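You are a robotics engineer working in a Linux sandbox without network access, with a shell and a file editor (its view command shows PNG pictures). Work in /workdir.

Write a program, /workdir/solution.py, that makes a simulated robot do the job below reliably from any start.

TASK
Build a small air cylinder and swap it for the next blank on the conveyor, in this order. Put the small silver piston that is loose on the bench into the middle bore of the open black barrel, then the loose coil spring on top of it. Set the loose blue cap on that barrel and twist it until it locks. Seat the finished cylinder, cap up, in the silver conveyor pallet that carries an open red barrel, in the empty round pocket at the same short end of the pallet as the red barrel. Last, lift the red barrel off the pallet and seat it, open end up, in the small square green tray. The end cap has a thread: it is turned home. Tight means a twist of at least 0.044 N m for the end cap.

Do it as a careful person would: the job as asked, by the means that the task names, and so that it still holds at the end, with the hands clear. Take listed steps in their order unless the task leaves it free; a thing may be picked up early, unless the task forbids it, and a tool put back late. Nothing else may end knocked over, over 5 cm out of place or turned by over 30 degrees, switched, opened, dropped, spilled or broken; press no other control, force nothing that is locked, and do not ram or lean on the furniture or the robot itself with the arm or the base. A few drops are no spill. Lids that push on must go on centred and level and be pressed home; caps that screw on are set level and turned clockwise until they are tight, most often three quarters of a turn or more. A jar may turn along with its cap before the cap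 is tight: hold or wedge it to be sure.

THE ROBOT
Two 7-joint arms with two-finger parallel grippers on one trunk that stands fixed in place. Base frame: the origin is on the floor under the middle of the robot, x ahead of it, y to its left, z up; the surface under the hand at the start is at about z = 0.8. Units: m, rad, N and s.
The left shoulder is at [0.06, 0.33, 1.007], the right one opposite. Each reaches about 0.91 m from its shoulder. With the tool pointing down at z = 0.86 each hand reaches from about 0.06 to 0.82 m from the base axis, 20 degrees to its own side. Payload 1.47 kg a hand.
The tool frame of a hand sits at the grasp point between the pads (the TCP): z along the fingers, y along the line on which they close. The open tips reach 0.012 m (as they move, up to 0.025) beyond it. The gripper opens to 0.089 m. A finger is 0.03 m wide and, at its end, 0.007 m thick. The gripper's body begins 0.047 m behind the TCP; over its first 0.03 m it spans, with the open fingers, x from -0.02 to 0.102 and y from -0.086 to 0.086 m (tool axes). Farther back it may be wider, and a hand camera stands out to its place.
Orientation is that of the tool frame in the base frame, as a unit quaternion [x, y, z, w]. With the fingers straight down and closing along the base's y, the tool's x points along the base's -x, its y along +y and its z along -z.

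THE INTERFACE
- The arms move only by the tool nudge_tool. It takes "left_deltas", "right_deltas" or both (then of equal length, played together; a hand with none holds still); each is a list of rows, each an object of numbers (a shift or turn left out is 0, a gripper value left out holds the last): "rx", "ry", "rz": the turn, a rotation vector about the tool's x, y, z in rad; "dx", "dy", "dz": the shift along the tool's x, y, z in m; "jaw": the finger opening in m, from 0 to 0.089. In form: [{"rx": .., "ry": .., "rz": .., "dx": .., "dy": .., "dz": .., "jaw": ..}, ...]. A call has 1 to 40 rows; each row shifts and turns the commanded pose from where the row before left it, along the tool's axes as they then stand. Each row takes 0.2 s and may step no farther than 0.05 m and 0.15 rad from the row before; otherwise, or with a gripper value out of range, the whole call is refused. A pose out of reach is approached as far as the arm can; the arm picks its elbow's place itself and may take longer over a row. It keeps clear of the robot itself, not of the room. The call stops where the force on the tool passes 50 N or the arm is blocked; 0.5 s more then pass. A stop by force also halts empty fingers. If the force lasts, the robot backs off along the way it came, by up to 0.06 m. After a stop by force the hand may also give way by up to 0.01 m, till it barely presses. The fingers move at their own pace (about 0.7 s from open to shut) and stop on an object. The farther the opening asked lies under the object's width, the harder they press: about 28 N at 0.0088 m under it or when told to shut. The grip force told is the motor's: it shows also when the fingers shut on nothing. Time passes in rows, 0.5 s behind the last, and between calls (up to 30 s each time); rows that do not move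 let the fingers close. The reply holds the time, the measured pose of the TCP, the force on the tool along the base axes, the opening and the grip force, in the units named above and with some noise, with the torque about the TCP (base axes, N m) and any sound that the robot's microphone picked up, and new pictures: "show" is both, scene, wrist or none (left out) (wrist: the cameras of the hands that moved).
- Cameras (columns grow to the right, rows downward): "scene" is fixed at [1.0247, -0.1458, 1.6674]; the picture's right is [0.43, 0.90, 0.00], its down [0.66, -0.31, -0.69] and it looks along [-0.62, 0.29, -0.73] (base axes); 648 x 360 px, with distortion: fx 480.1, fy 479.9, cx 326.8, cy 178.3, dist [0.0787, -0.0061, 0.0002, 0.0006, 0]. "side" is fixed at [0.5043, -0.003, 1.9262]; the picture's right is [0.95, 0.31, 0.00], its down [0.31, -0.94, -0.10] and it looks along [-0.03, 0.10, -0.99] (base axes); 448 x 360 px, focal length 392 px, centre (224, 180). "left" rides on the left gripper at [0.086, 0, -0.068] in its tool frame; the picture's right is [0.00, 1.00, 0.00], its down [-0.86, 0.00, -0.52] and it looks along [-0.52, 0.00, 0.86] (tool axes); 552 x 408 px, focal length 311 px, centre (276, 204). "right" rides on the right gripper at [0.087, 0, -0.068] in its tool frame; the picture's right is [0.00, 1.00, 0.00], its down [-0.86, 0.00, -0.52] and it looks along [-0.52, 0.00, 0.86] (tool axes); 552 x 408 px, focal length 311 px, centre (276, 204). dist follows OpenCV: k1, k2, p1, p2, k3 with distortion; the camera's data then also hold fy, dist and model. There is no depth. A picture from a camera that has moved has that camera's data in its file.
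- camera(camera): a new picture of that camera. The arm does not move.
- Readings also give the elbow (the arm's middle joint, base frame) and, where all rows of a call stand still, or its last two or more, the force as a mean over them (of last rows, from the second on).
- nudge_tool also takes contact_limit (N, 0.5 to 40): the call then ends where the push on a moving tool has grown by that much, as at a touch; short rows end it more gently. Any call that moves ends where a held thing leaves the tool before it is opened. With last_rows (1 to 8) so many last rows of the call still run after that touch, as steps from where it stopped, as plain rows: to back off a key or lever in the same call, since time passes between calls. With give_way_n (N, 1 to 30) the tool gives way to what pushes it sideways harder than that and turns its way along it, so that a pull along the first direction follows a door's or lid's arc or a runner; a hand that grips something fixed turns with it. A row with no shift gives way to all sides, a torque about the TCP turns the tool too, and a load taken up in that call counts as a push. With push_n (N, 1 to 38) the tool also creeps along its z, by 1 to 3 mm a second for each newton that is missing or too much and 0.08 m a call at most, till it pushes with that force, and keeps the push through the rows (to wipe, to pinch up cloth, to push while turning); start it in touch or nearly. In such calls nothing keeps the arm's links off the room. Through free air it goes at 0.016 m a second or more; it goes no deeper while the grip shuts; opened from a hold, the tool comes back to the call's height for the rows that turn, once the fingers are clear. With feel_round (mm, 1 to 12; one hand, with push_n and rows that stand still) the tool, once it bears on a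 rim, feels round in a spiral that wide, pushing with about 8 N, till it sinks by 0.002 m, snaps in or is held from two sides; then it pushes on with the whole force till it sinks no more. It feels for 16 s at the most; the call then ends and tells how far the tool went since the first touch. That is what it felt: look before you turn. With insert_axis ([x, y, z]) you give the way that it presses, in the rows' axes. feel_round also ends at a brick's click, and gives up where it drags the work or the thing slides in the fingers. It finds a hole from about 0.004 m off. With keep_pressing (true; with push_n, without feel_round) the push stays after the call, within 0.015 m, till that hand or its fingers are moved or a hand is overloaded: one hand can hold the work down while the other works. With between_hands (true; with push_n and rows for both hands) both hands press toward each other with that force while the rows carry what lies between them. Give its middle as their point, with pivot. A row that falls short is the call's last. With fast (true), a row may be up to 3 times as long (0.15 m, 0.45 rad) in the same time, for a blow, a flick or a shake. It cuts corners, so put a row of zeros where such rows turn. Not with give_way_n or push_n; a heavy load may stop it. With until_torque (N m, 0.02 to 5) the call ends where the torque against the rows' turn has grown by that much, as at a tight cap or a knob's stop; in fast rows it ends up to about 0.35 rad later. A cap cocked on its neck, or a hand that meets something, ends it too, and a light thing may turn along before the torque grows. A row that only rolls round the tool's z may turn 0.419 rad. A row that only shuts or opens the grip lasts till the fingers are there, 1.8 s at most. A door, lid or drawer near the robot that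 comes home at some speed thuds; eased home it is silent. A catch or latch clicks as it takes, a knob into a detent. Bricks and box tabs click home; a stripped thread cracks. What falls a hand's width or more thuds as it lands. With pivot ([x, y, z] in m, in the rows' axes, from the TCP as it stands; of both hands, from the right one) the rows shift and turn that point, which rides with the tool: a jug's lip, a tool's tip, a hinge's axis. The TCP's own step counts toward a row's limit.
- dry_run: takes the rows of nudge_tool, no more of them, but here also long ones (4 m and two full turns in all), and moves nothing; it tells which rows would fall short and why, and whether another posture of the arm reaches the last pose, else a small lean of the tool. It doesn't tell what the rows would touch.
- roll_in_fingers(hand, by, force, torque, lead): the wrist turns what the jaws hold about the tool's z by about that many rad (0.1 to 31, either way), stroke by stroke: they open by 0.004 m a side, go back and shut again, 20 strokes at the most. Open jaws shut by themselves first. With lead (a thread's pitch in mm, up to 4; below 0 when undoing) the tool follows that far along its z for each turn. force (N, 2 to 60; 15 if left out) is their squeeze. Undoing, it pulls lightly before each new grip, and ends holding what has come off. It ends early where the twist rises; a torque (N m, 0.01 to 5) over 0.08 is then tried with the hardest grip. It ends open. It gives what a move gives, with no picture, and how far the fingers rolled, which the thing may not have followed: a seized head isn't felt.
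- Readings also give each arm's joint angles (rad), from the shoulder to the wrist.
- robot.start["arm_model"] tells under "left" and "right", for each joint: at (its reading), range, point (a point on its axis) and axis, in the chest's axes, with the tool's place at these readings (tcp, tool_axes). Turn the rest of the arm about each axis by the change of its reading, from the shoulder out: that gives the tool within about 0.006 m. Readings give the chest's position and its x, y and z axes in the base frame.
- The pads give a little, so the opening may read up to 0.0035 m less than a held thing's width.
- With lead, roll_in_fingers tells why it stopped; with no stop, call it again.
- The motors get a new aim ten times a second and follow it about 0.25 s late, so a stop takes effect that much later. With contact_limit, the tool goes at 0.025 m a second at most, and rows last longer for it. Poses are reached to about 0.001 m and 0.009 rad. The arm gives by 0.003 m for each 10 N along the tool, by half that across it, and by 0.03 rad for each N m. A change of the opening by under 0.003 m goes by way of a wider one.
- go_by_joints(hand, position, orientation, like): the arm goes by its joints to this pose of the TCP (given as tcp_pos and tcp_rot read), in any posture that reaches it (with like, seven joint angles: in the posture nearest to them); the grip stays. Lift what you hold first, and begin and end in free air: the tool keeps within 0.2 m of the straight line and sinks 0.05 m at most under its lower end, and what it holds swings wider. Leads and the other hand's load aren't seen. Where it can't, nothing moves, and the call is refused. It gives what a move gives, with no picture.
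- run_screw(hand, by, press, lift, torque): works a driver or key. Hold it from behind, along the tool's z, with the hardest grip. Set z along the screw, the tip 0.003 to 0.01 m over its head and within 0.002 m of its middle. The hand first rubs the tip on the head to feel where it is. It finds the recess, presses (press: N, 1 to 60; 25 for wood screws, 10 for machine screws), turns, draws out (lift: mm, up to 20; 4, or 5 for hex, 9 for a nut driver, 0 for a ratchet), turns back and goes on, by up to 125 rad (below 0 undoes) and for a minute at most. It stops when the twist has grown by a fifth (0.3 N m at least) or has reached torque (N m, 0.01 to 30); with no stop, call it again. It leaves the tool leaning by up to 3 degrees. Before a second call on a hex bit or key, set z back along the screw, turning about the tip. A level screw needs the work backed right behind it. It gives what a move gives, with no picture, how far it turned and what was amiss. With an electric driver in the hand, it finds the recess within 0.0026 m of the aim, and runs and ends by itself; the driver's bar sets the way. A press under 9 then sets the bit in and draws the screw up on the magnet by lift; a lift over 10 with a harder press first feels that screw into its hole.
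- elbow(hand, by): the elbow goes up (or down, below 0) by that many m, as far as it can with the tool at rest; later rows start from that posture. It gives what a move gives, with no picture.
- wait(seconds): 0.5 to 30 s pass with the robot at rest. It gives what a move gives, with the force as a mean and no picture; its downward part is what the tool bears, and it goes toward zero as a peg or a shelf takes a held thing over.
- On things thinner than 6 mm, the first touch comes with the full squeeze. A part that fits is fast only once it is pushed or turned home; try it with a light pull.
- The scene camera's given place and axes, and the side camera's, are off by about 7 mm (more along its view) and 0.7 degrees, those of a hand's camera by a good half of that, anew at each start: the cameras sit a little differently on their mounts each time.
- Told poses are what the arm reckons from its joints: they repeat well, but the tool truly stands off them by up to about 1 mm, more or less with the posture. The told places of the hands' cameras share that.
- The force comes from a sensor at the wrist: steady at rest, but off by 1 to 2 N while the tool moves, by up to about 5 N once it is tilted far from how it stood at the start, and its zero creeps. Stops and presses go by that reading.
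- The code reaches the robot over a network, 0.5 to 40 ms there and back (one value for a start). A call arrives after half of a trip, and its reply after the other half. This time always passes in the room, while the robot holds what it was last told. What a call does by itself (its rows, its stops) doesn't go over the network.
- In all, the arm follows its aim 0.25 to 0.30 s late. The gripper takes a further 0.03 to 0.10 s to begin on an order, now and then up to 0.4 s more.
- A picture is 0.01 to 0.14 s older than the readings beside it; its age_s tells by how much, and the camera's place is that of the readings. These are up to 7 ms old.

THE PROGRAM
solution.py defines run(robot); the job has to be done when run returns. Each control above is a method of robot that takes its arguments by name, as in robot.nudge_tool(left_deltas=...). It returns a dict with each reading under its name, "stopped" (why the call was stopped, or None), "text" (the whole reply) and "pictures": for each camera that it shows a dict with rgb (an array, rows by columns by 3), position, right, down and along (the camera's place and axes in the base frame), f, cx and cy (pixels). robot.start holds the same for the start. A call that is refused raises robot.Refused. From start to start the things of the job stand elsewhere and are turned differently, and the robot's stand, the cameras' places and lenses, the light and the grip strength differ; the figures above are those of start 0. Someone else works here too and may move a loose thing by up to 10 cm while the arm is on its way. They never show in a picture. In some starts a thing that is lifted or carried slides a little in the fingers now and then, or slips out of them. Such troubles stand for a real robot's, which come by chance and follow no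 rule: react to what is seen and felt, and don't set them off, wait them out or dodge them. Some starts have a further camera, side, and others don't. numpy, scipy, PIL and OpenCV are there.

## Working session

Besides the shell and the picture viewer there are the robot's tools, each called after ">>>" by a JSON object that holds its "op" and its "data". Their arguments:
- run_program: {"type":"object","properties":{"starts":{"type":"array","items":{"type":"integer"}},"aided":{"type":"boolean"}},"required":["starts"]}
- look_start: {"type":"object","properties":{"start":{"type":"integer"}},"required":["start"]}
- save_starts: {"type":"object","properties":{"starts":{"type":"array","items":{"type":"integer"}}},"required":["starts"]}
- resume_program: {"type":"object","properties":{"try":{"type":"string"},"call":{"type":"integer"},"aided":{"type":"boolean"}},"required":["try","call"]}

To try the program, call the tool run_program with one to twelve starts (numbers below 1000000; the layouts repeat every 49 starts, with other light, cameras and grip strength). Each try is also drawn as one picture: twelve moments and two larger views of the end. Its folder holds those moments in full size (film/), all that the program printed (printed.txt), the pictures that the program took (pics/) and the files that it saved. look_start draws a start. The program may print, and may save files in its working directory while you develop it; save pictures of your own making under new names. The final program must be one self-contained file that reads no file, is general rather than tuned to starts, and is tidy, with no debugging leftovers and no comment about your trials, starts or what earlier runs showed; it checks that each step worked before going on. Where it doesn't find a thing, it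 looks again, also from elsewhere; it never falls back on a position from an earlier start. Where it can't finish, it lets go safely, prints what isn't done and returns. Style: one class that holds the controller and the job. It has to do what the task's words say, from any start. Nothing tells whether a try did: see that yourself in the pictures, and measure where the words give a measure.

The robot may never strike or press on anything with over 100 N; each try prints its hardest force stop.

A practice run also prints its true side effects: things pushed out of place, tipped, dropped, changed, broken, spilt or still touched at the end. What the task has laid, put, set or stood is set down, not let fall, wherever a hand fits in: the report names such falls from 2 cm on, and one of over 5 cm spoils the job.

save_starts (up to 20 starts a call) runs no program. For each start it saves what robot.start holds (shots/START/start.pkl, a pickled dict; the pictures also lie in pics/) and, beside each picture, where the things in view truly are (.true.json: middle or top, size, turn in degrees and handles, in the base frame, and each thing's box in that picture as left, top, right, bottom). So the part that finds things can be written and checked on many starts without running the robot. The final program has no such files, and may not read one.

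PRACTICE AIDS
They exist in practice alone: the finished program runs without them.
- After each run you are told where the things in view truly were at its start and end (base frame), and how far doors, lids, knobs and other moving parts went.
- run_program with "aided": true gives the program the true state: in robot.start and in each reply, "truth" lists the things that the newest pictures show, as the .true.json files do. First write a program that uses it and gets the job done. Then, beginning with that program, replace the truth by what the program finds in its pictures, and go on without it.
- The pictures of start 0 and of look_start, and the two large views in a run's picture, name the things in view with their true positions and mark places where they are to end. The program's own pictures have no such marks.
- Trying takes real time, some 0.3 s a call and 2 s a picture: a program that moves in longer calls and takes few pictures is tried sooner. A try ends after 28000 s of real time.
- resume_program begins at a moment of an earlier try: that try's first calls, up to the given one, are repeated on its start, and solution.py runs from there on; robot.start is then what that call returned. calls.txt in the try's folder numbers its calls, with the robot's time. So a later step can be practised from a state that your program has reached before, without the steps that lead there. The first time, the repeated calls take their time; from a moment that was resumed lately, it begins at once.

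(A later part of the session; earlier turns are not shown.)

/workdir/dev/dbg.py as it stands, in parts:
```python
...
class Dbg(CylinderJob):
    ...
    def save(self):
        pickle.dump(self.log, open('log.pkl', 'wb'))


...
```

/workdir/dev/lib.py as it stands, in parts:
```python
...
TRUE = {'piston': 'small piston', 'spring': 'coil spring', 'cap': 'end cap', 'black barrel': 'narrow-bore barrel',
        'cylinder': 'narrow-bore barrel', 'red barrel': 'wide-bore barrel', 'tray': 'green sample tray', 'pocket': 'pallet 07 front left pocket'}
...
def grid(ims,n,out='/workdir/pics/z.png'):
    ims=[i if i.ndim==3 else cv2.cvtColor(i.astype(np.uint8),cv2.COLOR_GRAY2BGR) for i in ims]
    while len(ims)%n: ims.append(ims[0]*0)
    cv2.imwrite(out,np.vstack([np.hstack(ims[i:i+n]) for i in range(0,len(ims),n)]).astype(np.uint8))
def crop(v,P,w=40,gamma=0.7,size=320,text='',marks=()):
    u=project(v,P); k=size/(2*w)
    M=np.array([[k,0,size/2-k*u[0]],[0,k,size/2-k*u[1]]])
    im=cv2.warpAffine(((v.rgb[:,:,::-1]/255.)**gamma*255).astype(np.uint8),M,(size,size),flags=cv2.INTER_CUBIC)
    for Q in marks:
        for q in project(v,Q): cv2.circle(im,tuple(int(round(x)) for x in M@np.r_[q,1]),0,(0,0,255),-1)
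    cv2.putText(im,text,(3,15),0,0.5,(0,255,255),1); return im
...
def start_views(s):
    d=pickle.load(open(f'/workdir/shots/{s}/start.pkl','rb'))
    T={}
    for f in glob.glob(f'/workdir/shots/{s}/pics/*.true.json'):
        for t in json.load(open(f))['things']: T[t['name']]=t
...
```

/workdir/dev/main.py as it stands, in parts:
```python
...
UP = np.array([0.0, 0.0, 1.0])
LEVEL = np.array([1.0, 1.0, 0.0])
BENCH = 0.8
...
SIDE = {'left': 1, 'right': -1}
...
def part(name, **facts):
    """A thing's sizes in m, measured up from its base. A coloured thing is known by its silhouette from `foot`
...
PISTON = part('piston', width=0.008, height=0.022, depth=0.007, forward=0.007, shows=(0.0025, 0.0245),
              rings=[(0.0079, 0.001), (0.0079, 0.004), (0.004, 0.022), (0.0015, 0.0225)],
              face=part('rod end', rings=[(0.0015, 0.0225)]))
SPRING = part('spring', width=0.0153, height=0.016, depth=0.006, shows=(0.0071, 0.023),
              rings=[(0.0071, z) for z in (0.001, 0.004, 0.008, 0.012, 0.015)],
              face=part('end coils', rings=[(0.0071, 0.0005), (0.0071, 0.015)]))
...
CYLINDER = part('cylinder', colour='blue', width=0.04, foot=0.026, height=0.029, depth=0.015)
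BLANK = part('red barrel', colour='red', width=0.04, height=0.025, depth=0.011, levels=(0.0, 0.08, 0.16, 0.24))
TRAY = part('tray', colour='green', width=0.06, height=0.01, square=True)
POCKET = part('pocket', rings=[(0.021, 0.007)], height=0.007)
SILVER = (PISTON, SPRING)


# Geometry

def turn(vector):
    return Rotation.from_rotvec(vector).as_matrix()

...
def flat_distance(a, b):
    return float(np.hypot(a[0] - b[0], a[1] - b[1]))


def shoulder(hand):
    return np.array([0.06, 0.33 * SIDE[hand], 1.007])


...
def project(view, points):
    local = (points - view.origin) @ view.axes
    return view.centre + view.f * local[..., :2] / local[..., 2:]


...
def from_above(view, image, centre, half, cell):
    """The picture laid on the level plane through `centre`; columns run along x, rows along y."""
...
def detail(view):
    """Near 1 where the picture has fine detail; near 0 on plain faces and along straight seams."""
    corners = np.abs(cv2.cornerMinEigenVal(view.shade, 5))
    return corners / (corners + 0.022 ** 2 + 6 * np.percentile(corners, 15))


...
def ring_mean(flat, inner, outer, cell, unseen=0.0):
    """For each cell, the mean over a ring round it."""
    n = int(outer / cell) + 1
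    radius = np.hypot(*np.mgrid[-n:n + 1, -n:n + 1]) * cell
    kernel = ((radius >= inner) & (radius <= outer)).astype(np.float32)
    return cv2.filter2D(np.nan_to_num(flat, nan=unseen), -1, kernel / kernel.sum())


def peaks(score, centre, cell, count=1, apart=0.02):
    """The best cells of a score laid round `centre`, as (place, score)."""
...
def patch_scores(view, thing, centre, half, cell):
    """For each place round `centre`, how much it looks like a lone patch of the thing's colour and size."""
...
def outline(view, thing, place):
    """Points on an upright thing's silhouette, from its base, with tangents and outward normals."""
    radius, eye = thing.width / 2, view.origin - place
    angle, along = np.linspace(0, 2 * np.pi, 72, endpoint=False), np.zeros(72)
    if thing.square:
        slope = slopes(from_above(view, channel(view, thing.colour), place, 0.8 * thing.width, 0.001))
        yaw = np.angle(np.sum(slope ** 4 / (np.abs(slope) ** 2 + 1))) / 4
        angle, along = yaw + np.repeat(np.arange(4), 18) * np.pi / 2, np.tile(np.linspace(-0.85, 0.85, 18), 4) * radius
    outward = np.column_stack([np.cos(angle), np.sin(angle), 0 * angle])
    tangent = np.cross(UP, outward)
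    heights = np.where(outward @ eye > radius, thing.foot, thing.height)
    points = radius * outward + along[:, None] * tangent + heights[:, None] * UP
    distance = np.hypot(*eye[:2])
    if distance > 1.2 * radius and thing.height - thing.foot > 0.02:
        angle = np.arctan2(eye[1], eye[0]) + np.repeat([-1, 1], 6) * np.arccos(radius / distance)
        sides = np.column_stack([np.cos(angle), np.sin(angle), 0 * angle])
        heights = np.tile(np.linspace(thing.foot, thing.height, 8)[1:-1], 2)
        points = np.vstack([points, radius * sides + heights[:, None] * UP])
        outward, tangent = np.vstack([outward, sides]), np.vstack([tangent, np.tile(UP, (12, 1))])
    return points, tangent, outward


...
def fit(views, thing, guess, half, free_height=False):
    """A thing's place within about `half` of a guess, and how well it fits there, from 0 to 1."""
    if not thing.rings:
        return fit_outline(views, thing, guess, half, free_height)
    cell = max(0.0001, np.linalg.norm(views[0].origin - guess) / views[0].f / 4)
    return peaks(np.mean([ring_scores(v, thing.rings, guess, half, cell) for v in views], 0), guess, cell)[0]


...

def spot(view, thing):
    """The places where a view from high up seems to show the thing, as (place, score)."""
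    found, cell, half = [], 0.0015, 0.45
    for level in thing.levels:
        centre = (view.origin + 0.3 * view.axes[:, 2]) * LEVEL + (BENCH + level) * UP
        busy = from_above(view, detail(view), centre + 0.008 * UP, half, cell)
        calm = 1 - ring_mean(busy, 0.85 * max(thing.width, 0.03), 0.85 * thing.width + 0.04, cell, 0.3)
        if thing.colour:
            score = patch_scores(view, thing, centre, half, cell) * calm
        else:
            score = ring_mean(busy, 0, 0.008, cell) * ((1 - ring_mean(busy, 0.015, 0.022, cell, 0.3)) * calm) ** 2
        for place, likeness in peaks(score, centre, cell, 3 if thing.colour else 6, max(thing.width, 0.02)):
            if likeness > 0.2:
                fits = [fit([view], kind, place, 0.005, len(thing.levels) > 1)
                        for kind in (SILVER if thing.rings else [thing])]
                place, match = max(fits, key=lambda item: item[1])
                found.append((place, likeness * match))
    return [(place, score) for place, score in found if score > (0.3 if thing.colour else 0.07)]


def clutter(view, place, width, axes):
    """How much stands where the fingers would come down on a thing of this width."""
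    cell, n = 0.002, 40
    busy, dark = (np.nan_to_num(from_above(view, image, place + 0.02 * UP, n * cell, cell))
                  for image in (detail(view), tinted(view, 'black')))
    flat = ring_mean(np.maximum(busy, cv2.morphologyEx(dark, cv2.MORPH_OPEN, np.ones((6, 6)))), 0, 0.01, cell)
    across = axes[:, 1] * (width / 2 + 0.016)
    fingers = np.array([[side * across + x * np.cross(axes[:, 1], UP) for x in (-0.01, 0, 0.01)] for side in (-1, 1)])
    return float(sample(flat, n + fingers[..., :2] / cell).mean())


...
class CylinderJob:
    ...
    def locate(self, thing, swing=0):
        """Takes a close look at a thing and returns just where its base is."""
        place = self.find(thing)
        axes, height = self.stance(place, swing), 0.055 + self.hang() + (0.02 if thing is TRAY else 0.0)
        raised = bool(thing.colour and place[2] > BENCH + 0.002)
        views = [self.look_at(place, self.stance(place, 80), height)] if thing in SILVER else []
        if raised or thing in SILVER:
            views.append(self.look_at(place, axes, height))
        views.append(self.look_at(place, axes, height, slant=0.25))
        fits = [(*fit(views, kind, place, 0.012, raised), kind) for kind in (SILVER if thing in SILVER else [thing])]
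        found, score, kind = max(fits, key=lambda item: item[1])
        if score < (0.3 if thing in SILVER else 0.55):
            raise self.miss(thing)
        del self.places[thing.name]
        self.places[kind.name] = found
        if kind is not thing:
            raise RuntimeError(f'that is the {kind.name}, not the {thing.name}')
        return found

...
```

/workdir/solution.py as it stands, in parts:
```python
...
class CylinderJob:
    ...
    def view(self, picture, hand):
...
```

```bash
        if first == np.inf or second > 0.09 or rise > 0.0025 or (first < 0.2 and not self.attempt):
            raise RuntimeError('the cap is not tight yet')

    def seat(self, thing, target, floor):
        """Stands the held thing on the floor of the pocket or the tray, and checks that it stays there."""
        shifts = (0, 0, 0.0012, -0.0012, 0.0024, -0.0024)
        place = self.insert(target, target.height, floor, [(0, s) for s in shifts], 4) + floor * UP
        self.places[thing.name] = place
        if np.linalg.norm(self.locate(thing) - place) > 0.004:
            raise RuntimeError(f'the {thing.name} does not sit in the {target.name}')

    def seat_cylinder(self):
        if not self.held:
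            self.use_hand_for(BLANK, CYLINDER, tilts=(0.0, 0.54, 0.75))
            self.calibrate(CYLINDER)
            self.find(POCKET)
            self.pick(CYLINDER)
        self.seat(CYLINDER, POCKET, 0.0)

    def seat_blank(self):
        self.take_for(BLANK, TRAY, TRAY, tilts=(0.0, 0.54, 0.75))
        self.seat(BLANK, TRAY, 0.004)

    def complete(self, step):
        """Tries a step again and again till it has worked; tells whether it has."""
        for self.attempt in range(ATTEMPTS):
            try:
                if self.attempt and self.hand:
                    self.goal[self.hand] = self.pose()
                    self.lift(0.02 if self.goal[self.hand][0][2] < BENCH + 0.22 else 0.0)
                step()
                return True
            except (RuntimeError, self.robot.Refused) as trouble:
                print(f'Trouble: {trouble}.')
        return False

    def withdraw(self):
        """Sets down whatever is still held and takes the hand clear."""
        if self.held:
            self.put_back()
        if self.hand:
            self.park()

    def run(self):
        steps = {'putting the piston into the barrel': lambda: self.load(PISTON),
                 'putting the spring on the piston': lambda: self.load(SPRING),
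                 'setting the cap on the barrel': self.set_cap,
                 'tightening the cap': self.tighten,
                 'seating the cylinder in the pallet': self.seat_cylinder,
                 'seating the red barrel in the tray': self.seat_blank}
        left = list(steps)
        while left and self.complete(steps[left[0]]):
            left.pop(0)
        self.complete(self.withdraw)
        print('Not done: ' + '; '.join(left) + '.' if left else 'The job is done.')


def run(robot):
    CylinderJob(robot).run()
EOF
cat > dev/lib.py <<'EOF'
import pickle,sys,glob,json,warnings,time
exec(open('/workdir/dev/main.py').read())
np.set_printoptions(precision=2,suppress=True,linewidth=200)
TRUE = {'piston': 'small piston', 'spring': 'coil spring', 'cap': 'end cap', 'black barrel': 'narrow-bore barrel',
        'cylinder': 'narrow-bore barrel', 'red barrel': 'wide-bore barrel', 'tray': 'green sample tray', 'pocket': 'pallet 07 front left pocket'}
def V(e,mount=None):
    m=e.get('mount') if mount is None else mount
    return as_view(e['pic'],np.zeros(6) if m is None else m)
def load(run): return pickle.load(open(glob.glob(f'/workdir/runs/*{run}')[0]+'/log.pkl','rb'))
def tru(e,name):
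    t=e['truth'].get((TRUE.get(name,name),False)); return None if t is None else np.array(t['centre'])
def grid(ims,n,out='/workdir/pics/z.png'):
    ims=[i if i.ndim==3 else cv2.cvtColor(i.astype(np.uint8),cv2.COLOR_GRAY2BGR) for i in ims]
    while len(ims)%n: ims.append(ims[0]*0)
    cv2.imwrite(out,np.vstack([np.hstack(ims[i:i+n]) for i in range(0,len(ims),n)]).astype(np.uint8))
def crop(v,P,w=40,gamma=0.7,size=320,text='',marks=()):
    u=project(v,P); k=size/(2*w)
    M=np.array([[k,0,size/2-k*u[0]],[0,k,size/2-k*u[1]]])
    im=cv2.warpAffine(((v.rgb[:,:,::-1]/255.)**gamma*255).astype(np.uint8),M,(size,size),flags=cv2.INTER_CUBIC)
    for Q in marks:
        for q in project(v,Q): cv2.circle(im,tuple(int(round(x)) for x in M@np.r_[q,1]),0,(0,0,255),-1)
    cv2.putText(im,text,(3,15),0,0.5,(0,255,255),1); return im
def circ(c,r,z,n=40):
    a=np.linspace(0,2*np.pi,n,endpoint=False); return c+np.c_[r*np.cos(a),r*np.sin(a),0*a+z]
def start_views(s):
    d=pickle.load(open(f'/workdir/shots/{s}/start.pkl','rb'))
    T={}
    for f in glob.glob(f'/workdir/shots/{s}/pics/*.true.json'):
        for t in json.load(open(f))['things']: T[t['name']]=t
    return [V({'pic':d['pictures'][c]}) for c in SIDE],{k:np.array(t.get('centre') or t['top']) for k,t in T.items()}
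EOF
cat > dev/t.py <<'EOF'
exec(open('/workdir/dev/lib.py').read())
for s in range(49):
    vs,T=start_views(s); line=f'{s:2d}'; t0=time.time()
    for th in (BARREL,CAP,TRAY,BLANK,PISTON):
        sp=sorted(chain(*(spot(v,th) for v in vs)),key=lambda i:-i[1]); out=[];seen=[]
        names=[th.name] if th.colour else ['piston','spring']
        for p,sc in sp:
            if any(flat_distance(p,q)<0.02 for q in seen) or min(flat_distance(p,shoulder(h)) for h in SIDE)>0.85: continue
            seen.append(p)
            hit=[n for n in names if TRUE[n] in T and flat_distance(p,T[TRUE[n]])<0.04]
            out.append((f'{hit[0][0].upper()}{sc:.2f}/{flat_distance(p,T[TRUE[hit[0]]])*1000:.0f}'+(f'z{p[2]:.3f}' if th is BLANK else '')) if hit else f'x{sc:.2f}({p[0]:.2f},{p[1]:.2f}'+(f',{p[2]:.2f})' if th is BLANK else ')'))
        line+=' | '+' '.join(out[:4])
    print(line)
print(time.time()-t0)
EOF
python dev/t.py
```

```text
 0 | B0.92/8 | C0.91/1 | T0.88/9 | x0.30(0.87,0.35,0.87) | S0.35/3 P0.24/11 x0.09(0.48,-0.04)
 1 | B0.91/8 | x0.94(0.43,-0.20) | T0.82/3 |  | P0.27/7 x0.18(0.24,-0.11) x0.14(0.33,0.11) S0.11/7
 2 | B0.88/9 | C0.88/12 | T0.58/11 x0.34(0.76,-0.05) | x0.32(0.75,0.25,0.93) | P0.30/8 S0.27/10 x0.13(0.35,0.20) x0.11(0.40,0.38)
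 3 | B0.85/4 | C0.95/4 | T0.68/7 |  | S0.24/5 P0.18/5 x0.18(0.29,-0.04) x0.12(0.37,0.19)
 4 | B0.68/8 | C0.89/5 | T0.85/7 |  | P0.29/8 S0.27/7 x0.09(0.42,0.33) x0.08(0.38,0.22)
 5 | B0.73/7 | C0.86/7 | T0.79/9 |  | P0.31/5 S0.22/9 x0.15(0.33,0.14) x0.13(0.24,-0.09)
 6 | B0.88/4 | C0.80/7 | T0.77/4 |  | P0.23/6 S0.20/7 x0.12(0.27,0.15) x0.08(0.39,0.04)
 7 | B0.78/5 | x0.91(0.40,-0.24) | T0.87/6 | x0.34(0.81,0.16,0.94) | P0.36/3 S0.22/5 x0.15(0.35,0.14) x0.14(0.29,-0.11)
 8 | B0.77/1 | x0.75(0.48,-0.20) | T0.84/3 |  | S0.28/3 P0.23/4 x0.12(0.39,0.29) x0.11(0.26,0.09)
 9 | B0.89/8 | C0.81/8 | T0.82/5 | x0.39(0.77,0.26,0.93) | P0.14/11 x0.07(0.71,0.09)
10 | B0.82/4 | C0.94/4 | T0.73/6 | x0.33(0.78,0.31,0.93) | S0.11/3 x0.10(0.36,0.20) x0.08(0.61,0.14)
11 | B0.91/4 | C0.87/3 | T0.91/5 |  | P0.34/3 S0.24/8 x0.21(0.24,-0.10) x0.10(0.24,-0.18)
12 | B0.92/11 B0.89/10 | x0.89(0.36,-0.20) | T0.74/9 T0.71/18 | x0.31(0.77,0.21,0.93) | P0.23/13 x0.16(0.35,0.19) x0.11(0.36,0.29) x0.11(0.40,0.38)
13 | B0.88/6 | C0.87/6 | T0.70/7 | x0.39(0.84,0.27,0.93) | S0.40/7 P0.34/18 x0.17(0.30,-0.13) x0.17(0.37,0.19)
14 | B0.88/2 | C0.87/2 | T0.81/2 | x0.33(0.78,0.22,0.92) | S0.21/4 P0.19/4 x0.11(0.33,0.15) x0.09(0.24,-0.06)
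15 | B0.91/11 | C0.94/10 | T0.79/10 | x0.36(0.78,0.22,0.92) | S0.28/12 P0.22/11 x0.09(0.41,0.35)
16 | B0.86/6 | x0.94(0.42,0.25) | T0.81/3 | R0.40/28z0.944 | P0.21/9 S0.19/4 x0.13(0.51,0.91) x0.10(0.23,0.50)
17 | B0.83/1 | x0.91(0.43,-0.17) | T0.75/1 |  | P0.32/1 S0.14/4 x0.13(0.39,0.28) x0.11(0.26,0.09)
18 | B0.81/9 | x0.83(0.38,-0.26) | T0.80/10 | x0.39(0.87,0.22,0.89) | x0.14(0.30,-0.09) x0.11(0.39,0.12) x0.10(0.31,0.03) x0.08(0.45,0.31)
19 | B0.88/7 | x0.87(0.43,-0.18) | T0.77/8 x0.32(0.77,-0.09) |  | P0.25/5 S0.22/9 x0.16(0.36,0.15) x0.11(0.40,0.33)
20 | B0.80/5 | x0.91(0.37,-0.25) | T0.84/6 | x0.38(0.78,0.21,0.93) | P0.29/3 S0.21/4 x0.12(0.37,0.12) x0.10(0.24,-0.19)
21 | B0.79/6 | C0.88/5 | T0.74/3 |  | S0.34/5 P0.25/6
22 | B0.88/2 | C0.87/2 | T0.90/1 | x0.33(0.79,0.22,0.91) x0.31(0.77,0.26,0.92) | P0.27/4 x0.18(0.33,0.17) S0.15/6 x0.12(0.24,-0.06)
23 | B0.40/6 | C0.91/7 | T0.87/9 |  | S0.24/8 P0.13/7 x0.09(0.37,0.17)
24 | B0.87/6 | C0.92/4 | T0.63/4 |  | P0.29/1 S0.24/7 x0.13(0.37,0.17) x0.12(0.41,0.36)
25 | B0.90/6 | C0.90/7 | T0.76/5 | R0.36/33z0.933 | S0.21/9 P0.18/7 x0.09(0.39,0.04)
26 | B0.90/3 | C0.89/2 | T0.76/5 |  | P0.33/2 S0.14/8 x0.09(0.24,-0.02)
27 | B0.89/5 | x0.87(0.31,-0.20) | T0.61/8 | x0.34(0.77,0.22,0.92) | P0.34/4 S0.28/4 x0.11(0.41,0.33) x0.08(0.25,-0.12)
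28 | B0.90/6 | C0.87/2 | T0.85/5 |  | P0.21/6 x0.15(0.37,0.14) S0.12/5 x0.09(0.24,-0.17)
29 | B0.83/6 | x0.94(0.43,-0.16) | T0.79/6 |  | S0.22/4 P0.19/3 x0.10(0.26,0.09)
30 | B0.84/3 | x0.88(0.39,-0.20) | T0.81/5 | x0.38(0.78,0.23,0.92) | S0.28/4 P0.17/12 x0.15(0.42,0.36) x0.10(0.24,-0.13)
31 | B0.84/4 | x0.92(0.48,-0.10) | T0.73/7 |  | P0.28/9 S0.15/6 x0.15(0.29,-0.00) x0.13(0.38,0.22)
32 | B0.78/11 | x0.87(0.35,-0.20) | T0.73/4 |  | P0.26/4 S0.18/11 x0.13(0.35,0.19) x0.08(0.40,0.37)
33 | B0.88/6 | x0.87(0.32,-0.20) | T0.61/7 |  | P0.26/5 S0.11/4 x0.10(0.42,0.36) x0.09(0.67,0.09)
34 | B0.79/4 | x0.94(0.42,-0.13) | T0.82/3 |  | S0.32/4 P0.24/10 x0.15(0.33,0.22) x0.11(0.39,0.39)
35 | B0.90/6 | C0.91/6 | T0.76/3 | R0.53/23z0.935 | P0.28/8 x0.14(0.49,0.81) S0.10/9
36 | B0.85/3 | x0.89(0.33,-0.24) | T0.63/10 | x0.44(0.79,0.22,0.91) R0.42/35z0.995 | S0.19/9 P0.19/10 x0.11(0.24,-0.12) x0.08(0.26,0.04)
37 | B0.83/2 | x0.89(0.39,-0.15) | T0.66/1 | x0.31(0.85,0.28,0.92) | P0.26/2 S0.16/11 x0.09(0.72,0.14) x0.09(0.30,0.13)
38 | B0.90/4 | C0.96/7 | T0.87/4 | x0.43(0.85,0.19,0.87) x0.37(0.79,0.22,0.92) | S0.20/9 P0.15/7 x0.11(0.42,0.11) x0.09(0.26,0.03)
39 | B0.82/3 | x0.88(0.48,-0.16) | T0.64/2 |  | P0.18/6 x0.16(0.21,-0.09) x0.09(0.30,0.08) x0.08(0.25,-0.54)
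40 | B0.73/5 | x0.94(0.42,-0.16) | T0.75/5 | R0.35/11z0.957 | P0.33/4 x0.13(0.35,0.20) x0.12(0.25,-0.12) x0.12(0.26,0.08)
41 | B0.87/3 | x0.93(0.36,-0.15) | T0.72/3 | R0.49/4z0.966 x0.39(0.80,0.29,0.91) x0.38(0.78,0.32,0.91) | P0.23/6 x0.20(0.24,-0.03) x0.18(0.24,0.09) x0.13(0.39,0.38)
42 | B0.82/1 | C0.97/1 | T0.83/3 | x0.36(0.79,0.32,0.91) | S0.20/4 x0.14(0.35,0.22) P0.14/7 x0.13(0.27,0.15)
43 | B0.88/4 | C0.87/3 | T0.77/4 | x0.37(0.82,0.32,0.89) | P0.33/5 S0.26/6 x0.09(0.37,0.16) x0.09(0.49,0.03)
44 | B0.91/8 | C0.85/3 | T0.83/2 |  | P0.25/7 S0.21/11 x0.16(0.39,0.13) x0.13(0.29,-0.10)
45 | B0.92/9 | C0.87/5 | T0.58/10 T0.52/14 | R0.38/16z0.936 | P0.27/5 x0.16(0.51,0.80) S0.12/14
46 | B0.89/1 | x0.96(0.43,-0.14) | T0.84/6 |  | S0.24/6 x0.17(0.34,0.20) P0.16/11 x0.09(0.25,0.08)
47 | B0.93/9 | x0.83(0.30,-0.20) | T0.85/7 | x0.39(0.78,0.26,0.91) | S0.42/3 P0.28/4 x0.16(0.36,0.16) x0.11(0.29,0.10)
48 | B0.88/6 | C0.87/7 | T0.79/3 | x0.34(0.77,0.32,0.93) | S0.25/7 x0.16(0.42,0.45) x0.16(0.37,0.28) x0.14(0.65,0.19)
2.155992269515991
```

```bash
cd /workdir; cat > dev/t.py <<'EOF'
exec(open('/workdir/dev/lib.py').read())
ims=[]
for s in (9,10,12,18,39,40,41,48):
    vs,T=start_views(s)
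    for th in SILVER:
        P=np.r_[T[TRUE[th.name]][:2],0.8]
        for v in vs:
            u=project(v,P)
            if not(0<u[0]<552 and 0<u[1]<408): continue
            cell=0.0015
            busy=from_above(v,detail(v),P+0.008*UP,0.09,cell); c=slice(52,69)
            a=ring_mean(busy,0,0.008,cell)[c,c]; i=np.unravel_index(a.argmax(),a.shape)
            b=ring_mean(busy,0.015,0.022,cell,0.3)[c,c][i]; w=ring_mean(busy,0.0255,0.047,cell,0.3)[c,c][i]
            m=max(fit([v],k,P,0.012)[1] for k in SILVER)
            print(s,th.name,u,'in %.2f near %.2f wide %.2f ring %.2f'%(a.max(),b,w,m))
            ims.append(crop(v,P,40,1,200,f'{s} {th.name}'))
grid(ims,8)
EOF
python dev/t.py
```

```text
9 piston [179.77  55.07] in 0.93 near 0.27 wide 0.12 ring 0.34
9 spring [ 40.45 152.16] in 0.94 near 0.42 wide 0.21 ring 0.22
9 spring [209.69 160.34] in 0.97 near 0.36 wide 0.20 ring 0.33
10 piston [ 58.63 180.73] in 0.98 near 0.66 wide 0.29 ring 0.31
10 piston [211.38 174.85] in 0.99 near 0.46 wide 0.28 ring 0.37
10 spring [ 38.86 148.85] in 0.83 near 0.28 wide 0.20 ring 0.23
10 spring [200.05 140.96] in 0.95 near 0.36 wide 0.15 ring 0.33
12 piston [106.16 149.28] in 0.95 near 0.12 wide 0.05 ring 0.35
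12 piston [283.99 161.84] in 0.97 near 0.17 wide 0.07 ring 0.33
12 spring [ 10.41 140.79] in 0.56 near 0.19 wide 0.18 ring 0.11
12 spring [204.51 154.63] in 0.98 near 0.47 wide 0.16 ring 0.33
18 piston [  5.06 117.83] in 0.94 near 0.24 wide 0.33 ring 0.16
18 piston [231.26 136.49] in 0.98 near 0.38 wide 0.28 ring 0.33
18 spring [ 21.51 140.75] in 0.97 near 0.48 wide 0.26 ring 0.29
18 spring [237.69 154.73] in 0.94 near 0.43 wide 0.23 ring 0.40
39 piston [112.81 187.96] in 0.93 near 0.21 wide 0.22 ring 0.24
39 piston [237.8  192.07] in 0.98 near 0.16 wide 0.21 ring 0.41
39 spring [ 60.07 120.  ] in 0.92 near 0.34 wide 0.19 ring 0.27
39 spring [202.6  127.45] in 0.96 near 0.45 wide 0.14 ring 0.23
40 piston [130.61 114.84] in 0.90 near 0.09 wide 0.04 ring 0.29
40 piston [305.67 142.1 ] in 0.94 near 0.08 wide 0.02 ring 0.43
40 spring [13.7  80.08] in 0.95 near 0.41 wide 0.19 ring 0.26
40 spring [205.21 110.52] in 0.89 near 0.27 wide 0.11 ring 0.39
41 piston [ 99.03 156.61] in 0.91 near 0.13 wide 0.12 ring 0.20
41 piston [227.24 129.07] in 0.94 near 0.08 wide 0.13 ring 0.37
41 spring [ 83.82 189.25] in 0.92 near 0.28 wide 0.16 ring 0.22
41 spring [204.04 164.11] in 0.95 near 0.29 wide 0.15 ring 0.29
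48 piston [360.59   1.77] in 0.63 near 0.17 wide 0.20 ring 0.23
48 spring [154.27 123.27] in 0.86 near 0.12 wide 0.05 ring 0.40
48 spring [386.98 128.69] in 0.85 near 0.15 wide 0.07 ring 0.34
```

View /workdir/pics/z.png

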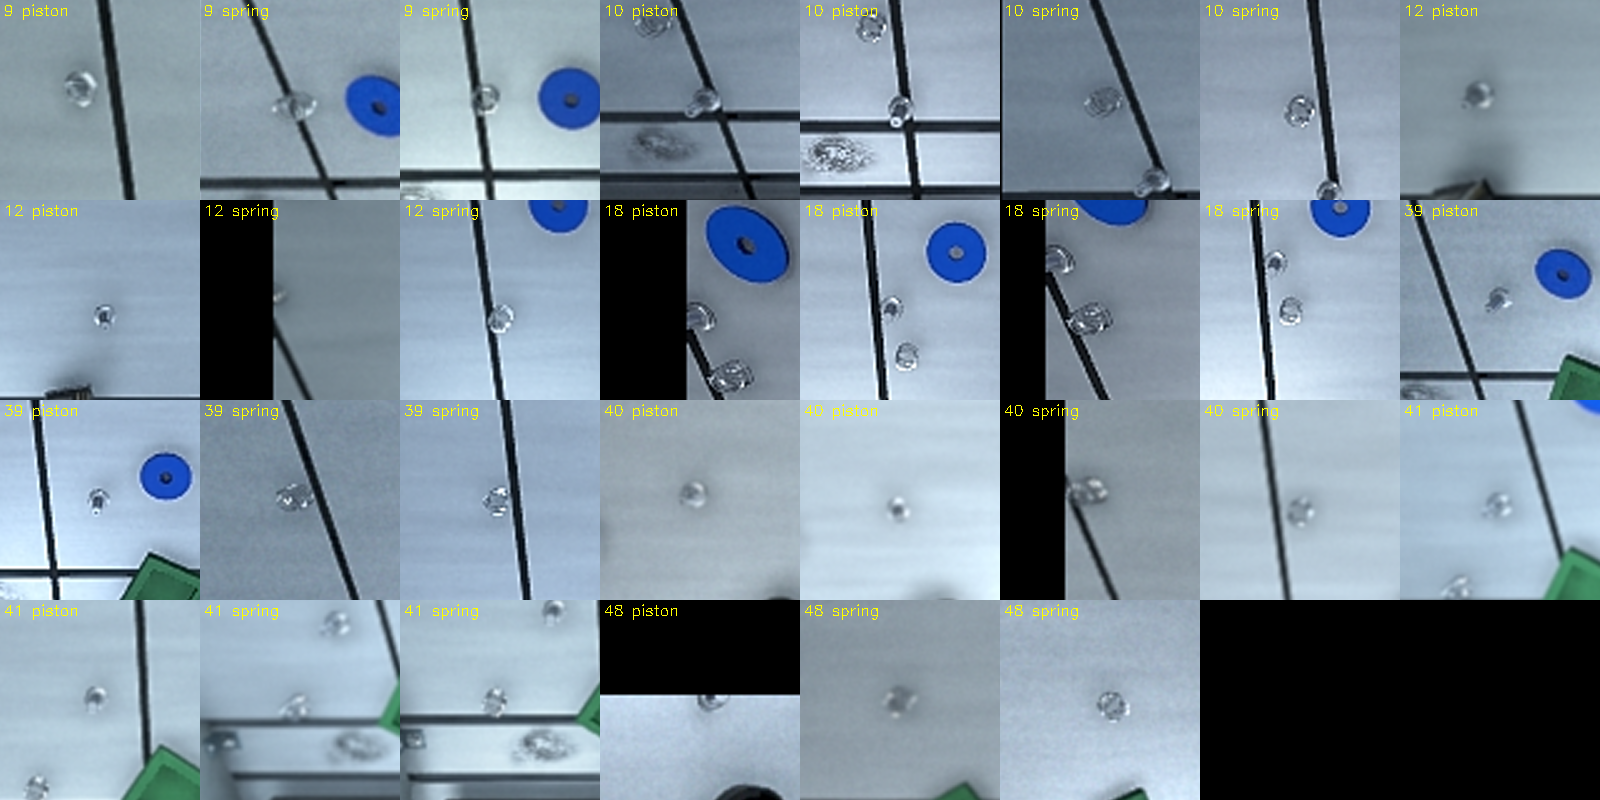

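```bash
cd /workdir; cat > dev/t.py <<'EOF'
exec(open('/workdir/dev/lib.py').read())
rows=[]
for s in range(49):
    vs,T=start_views(s)
    for vi,v in enumerate(vs):
        cell,half=0.0015,0.45
        centre = (v.origin + 0.3 * v.axes[:, 2]) * LEVEL + BENCH * UP
        busy = from_above(v, detail(v), centre + 0.008 * UP, half, cell)
        inn=ring_mean(busy,0,0.008,cell); near=ring_mean(busy,0.015,0.022,cell,0.3); wide=ring_mean(busy,0.025,0.05,cell,0.3)
        sh=from_above(v,v.shade,centre,half,cell)
        top=cv2.dilate(cv2.blur(np.nan_to_num(sh),(7,7)),np.ones((31,31)))
        dark=(sh<top-0.5).astype(np.float32)
        di=ring_mean(dark,0,0.008,cell); dw=ring_mean(dark,0.012,0.03,cell)
        for p,l in peaks(inn*(1-near)*(1-wide)*(1-dw),centre,cell,14,0.02):
            if min(flat_distance(p,shoulder(h)) for h in SIDE)>0.85: continue
            c,r=np.round((p-centre)[:2]/cell).astype(int)+300
            q,m=max((fit([v],k,p,0.005) for k in SILVER),key=lambda i:i[1])
            hit=[i+1 for i,k in enumerate(SILVER) if flat_distance(q,T[TRUE[k.name]])<0.02]
            rows.append([s,vi,hit[0] if hit else 0,inn[r,c],near[r,c],wide[r,c],di[r,c],dw[r,c],m,np.linalg.norm(v.origin-p),*q[:2]])
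np.save('/workdir/dev/silver.npy',rows)
EOF
python dev/t.py; cat > dev/t2.py <<'EOF'
import numpy as np
np.set_printoptions(precision=2,suppress=True,linewidth=200)
R=np.load('/workdir/dev/silver.npy'); t=R[:,2]>0
for n,x in(('true',R[t]),('false',R[~t])): print(n,len(x)); print(np.percentile(x[:,3:10],[2,10,50,90,98],axis=0))
from scipy.optimize import minimize
X=np.c_[np.log(R[:,3]),np.log(1.01-R[:,4:8]),np.log(np.maximum(R[:,8],.01)),np.ones(len(R))]
w=minimize(lambda w:np.logaddexp(0,-(2*t-1)*(X@w)).sum()+0.01*w@w,np.zeros(7)).x; print(w)
def ev(sc):
    out=[]
    for s in range(49):
        m=R[:,0]==s
        for k in(1,2):
            b=sc[m&(R[:,2]==k)]
            out.append(9 if not len(b) else (sc[m&~t]>b.max()).sum())
    out=np.array(out); print(np.bincount(out), np.percentile(sc[t],[2,10,50]),np.percentile(sc[~t],[90,99,100]))
ev(X@w)
i,n,wd,di,dw,m=R[:,3:9].T
ev(i*((1-n)*(1-wd))**2*m); ev(i*(1-n)*(1-wd)*(1-dw)*m); ev(i*(1-n)*(1-wd)*(1-dw)*(1-di)*m);ev(i*(1-wd)*(1-dw)*(1-di)*m);ev(i*(1-wd)*(1-dw)**2*m);ev(i**2*(1-wd)*(1-dw)**2*m)
EOF
python dev/t2.py
```

```text
true 180
[[ 0.72  0.05  0.02 -0.   -0.    0.09  0.46]
 [ 0.84  0.07  0.04 -0.   -0.    0.19  0.5 ]
 [ 0.92  0.11  0.09  0.01  0.    0.32  0.56]
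 [ 0.96  0.29  0.2   0.18  0.11  0.45  0.64]
 [ 0.97  0.37  0.25  0.35  0.21  0.54  0.71]]
false 1169
[[0.54 0.07 0.08 0.   0.   0.01 0.46]
 [0.61 0.14 0.1  0.09 0.03 0.03 0.49]
 [0.82 0.23 0.17 0.44 0.11 0.12 0.58]
 [0.96 0.32 0.26 0.69 0.24 0.27 0.68]
 [0.99 0.39 0.31 0.84 0.36 0.37 0.75]]
[11.7   7.54  3.69  8.44  4.69  1.39  6.51]
[89  6  1  0  1  0  0  0  0  0  0  0  1] [-6.74 -0.68  2.12] [-2.14 -0.08  2.3 ]
[82  7  2  2  0  1  1  0  0  2  0  0  0  0  1] [0.03 0.06 0.19] [0.09 0.16 0.19]
[81  9  4  0  0  0  1  2  1] [0.04 0.1  0.23] [0.13 0.21 0.24]
[87  6  2  2  0  0  0  1] [0.03 0.1  0.22] [0.09 0.18 0.2 ]
[83  8  4  2  0  1] [0.04 0.13 0.25] [0.12 0.23 0.26]
[72 18  3  2  0  1  2] [0.05 0.12 0.25] [0.15 0.26 0.33]
[74 16  4  1  0  1  1  1] [0.04 0.11 0.23] [0.13 0.22 0.33]
```

```bash
cd /workdir; python - <<'EOF'
s=open('dev/main.py').read()
old=s[s.index('def spot(view, thing):'):s.index('def clutter(')]
new='''def speck_scores(view, busy, centre, half, cell):
    """For each place round `centre`, how much it looks like a small shiny thing on the plain bright bench."""
    shade = from_above(view, view.shade, centre, half, cell)
    bright = (shade > cv2.dilate(cv2.blur(np.nan_to_num(shade), (7, 7)), np.ones((31, 31))) - 0.5).astype(np.float32)
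    return (ring_mean(busy, 0, 0.008, cell) * (1 - ring_mean(busy, 0.015, 0.022, cell, 0.3))
            * ring_mean(bright, 0, 0.008, cell) * ring_mean(bright, 0.012, 0.03, cell))


def spot(view, thing):
    """The places where a view from high up seems to show the thing, as (place, score)."""
    found, cell, half = [], 0.0015, 0.45
    for level in thing.levels:
        centre = (view.origin + 0.3 * view.axes[:, 2]) * LEVEL + (BENCH + level) * UP
        busy = from_above(view, detail(view), centre + 0.008 * UP, half, cell)
        score = (speck_scores(view, busy, centre, half, cell) if thing in SILVER
                 else patch_scores(view, thing, centre, half, cell))
        inner = max(0.85 * thing.width, 0.025)
        score *= 1 - ring_mean(busy, inner, inner + 0.025, cell, 0.3)
        for place, likeness in peaks(score, centre, cell, 8 if thing in SILVER else 3, max(thing.width, 0.02)):
            if likeness > 0.15:
                fits = [fit([view], kind, place, 0.005, len(thing.levels) > 1) for kind in lookalikes(thing)]
                place, match = max(fits, key=lambda item: item[1])
                found.append((place, likeness * match))
    return [(place, score) for place, score in found if score > (0.07 if thing in SILVER else 0.3)]


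'''
s=s.replace(old,new)
s=s.replace('''SILVER = (PISTON, SPRING)

''','''SILVER = (PISTON, SPRING)


def lookalikes(thing):
    return SILVER if thing in SILVER else (thing,)

''')
s=s.replace("for kind in (SILVER if thing in SILVER else [thing])]","for kind in lookalikes(thing)]")
s=s.replace('''BLANK = part('red barrel', colour='red', width=0.04, height=0.025, depth=0.011, levels=(0.0, 0.08, 0.16, 0.24))''',
'''BLANK = part('red barrel', colour='red', width=0.04, foot=0.006, height=0.025, depth=0.011,
             levels=(0.0, 0.05, 0.1, 0.15, 0.2), face=part('whole barrel', colour='red', width=0.04, height=0.025))''')
s=s.replace("thing.height - thing.foot > 0.02","thing.height - thing.foot > 0.015")
open('dev/main.py','w').write(s)
EOF
cat > dev/t.py <<'EOF'
exec(open('/workdir/dev/lib.py').read())
for s in range(49):
    vs,T=start_views(s); line=f'{s:2d}'; t0=time.time()
    for th in (BLANK,):
        sp=sorted(chain(*(spot(v,th) for v in vs)),key=lambda i:-i[1]); out=[];seen=[]
        names=[th.name] if th.colour else ['piston','spring']
        for p,sc in sp:
            if any(flat_distance(p,q)<0.02 for q in seen) or min(flat_distance(p,shoulder(h)) for h in SIDE)>0.85: continue
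            seen.append(p)
            hit=[n for n in names if TRUE[n] in T and flat_distance(p,T[TRUE[n]])<0.04]
            out.append((f'{hit[0][0].upper()}{sc:.2f}/{flat_distance(p,T[TRUE[hit[0]]])*1000:.0f}'+(f'z{p[2]:.3f}' if th is BLANK else '')) if hit else f'x{sc:.2f}({p[0]:.2f},{p[1]:.2f}'+(f',{p[2]:.2f})' if th is BLANK else ')'))
        line+=' | '+' '.join(out[:4])
    print(line,[project(v,T[TRUE['red barrel']]).round() for v in vs])
print(time.time()-t0)
EOF
python dev/t.py
```

```text
 0 | R0.40/12z0.968 [array([318., 349.]), array([531., 361.])]
 1 | R0.37/11z0.954 [array([325., 338.]), array([480., 324.])]
 2 | R0.36/13z0.956 [array([299., 353.]), array([513., 339.])]
 3 | R0.33/6z0.960 [array([306., 381.]), array([481., 350.])]
 4 | x0.42(0.66,0.19,1.00) R0.40/13z0.958 [array([369., 341.]), array([547., 369.])]
 5 | R0.36/13z0.948 [array([309., 344.]), array([515., 374.])]
 6 |  [array([580., 196.]), array([936., 216.])]
 7 | R0.37/26z0.953 [array([305., 357.]), array([463., 336.])]
 8 | R0.31/11z0.951 [array([327., 329.]), array([442., 333.])]
 9 | R0.44/11z0.959 [array([341., 353.]), array([518., 361.])]
10 | R0.36/17z0.960 [array([342., 350.]), array([527., 352.])]
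11 | R0.36/20z0.957 [array([340., 351.]), array([509., 364.])]
12 | R0.41/7z0.965 [array([298., 350.]), array([452., 334.])]
13 | R0.43/13z0.968 [array([304., 339.]), array([511., 374.])]
14 | R0.36/18z0.952 [array([336., 337.]), array([534., 353.])]
15 | R0.40/18z0.954 [array([339., 358.]), array([516., 352.])]
16 | R0.52/6z0.966 [array([483., 199.]), array([844., 171.])]
17 | R0.35/6z0.961 [array([308., 344.]), array([457., 336.])]
18 | R0.35/18z0.963 [array([323., 377.]), array([483., 350.])]
19 | R0.40/16z0.956 [array([302., 353.]), array([465., 322.])]
20 | R0.40/17z0.965 [array([329., 345.]), array([499., 332.])]
21 |  [array([586., 205.]), array([955., 214.])]
22 | R0.35/18z0.950 [array([322., 333.]), array([501., 329.])]
23 | R0.36/13z0.966 [array([324., 348.]), array([492., 328.])]
24 | R0.35/10z0.953 [array([332., 336.]), array([539., 359.])]
25 | R0.41/2z0.960 [array([504., 202.]), array([945., 215.])]
26 | R0.34/24z0.946 [array([334., 336.]), array([528., 349.])]
27 | R0.45/12z0.949 x0.45(0.66,0.19,0.99) [array([366., 344.]), array([458., 333.])]
28 | R0.36/4z0.968 [array([308., 353.]), array([503., 356.])]
29 |  [array([326., 334.]), array([456., 330.])]
30 | R0.41/20z0.954 [array([339., 325.]), array([464., 340.])]
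31 | R0.37/12z0.965 [array([329., 349.]), array([453., 344.])]
32 | R0.35/6z0.970 [array([303., 363.]), array([454., 333.])]
33 | R0.40/18z0.958 [array([333., 325.]), array([510., 328.])]
34 | R0.34/20z0.947 [array([279., 370.]), array([452., 332.])]
35 | R0.55/7z0.953 [array([460., 162.]), array([903., 213.])]
36 | R0.45/29z0.954 [array([335., 340.]), array([485., 321.])]
37 | R0.36/22z0.957 [array([330., 347.]), array([476., 356.])]
38 | R0.42/6z0.961 [array([350., 335.]), array([508., 347.])]
39 |  [array([336., 356.]), array([456., 353.])]
40 | R0.38/16z0.950 [array([295., 323.]), array([458., 339.])]
41 | R0.38/19z0.952 [array([382., 341.]), array([520., 318.])]
42 | R0.39/19z0.944 [array([325., 332.]), array([522., 346.])]
43 | R0.37/15z0.965 x0.31(0.84,0.33,0.88) R0.31/22z0.977 [array([337., 348.]), array([510., 348.])]
44 | R0.38/11z0.960 [array([318., 353.]), array([483., 382.])]
45 | R0.53/4z0.955 [array([441., 213.]), array([826., 203.])]
46 | R0.41/24z0.949 [array([290., 350.]), array([467., 336.])]
47 | R0.42/18z0.952 [array([336., 356.]), array([497., 318.])]
48 | R0.41/16z0.951 [array([272., 320.]), array([511., 325.])]
1.034881830215454
```

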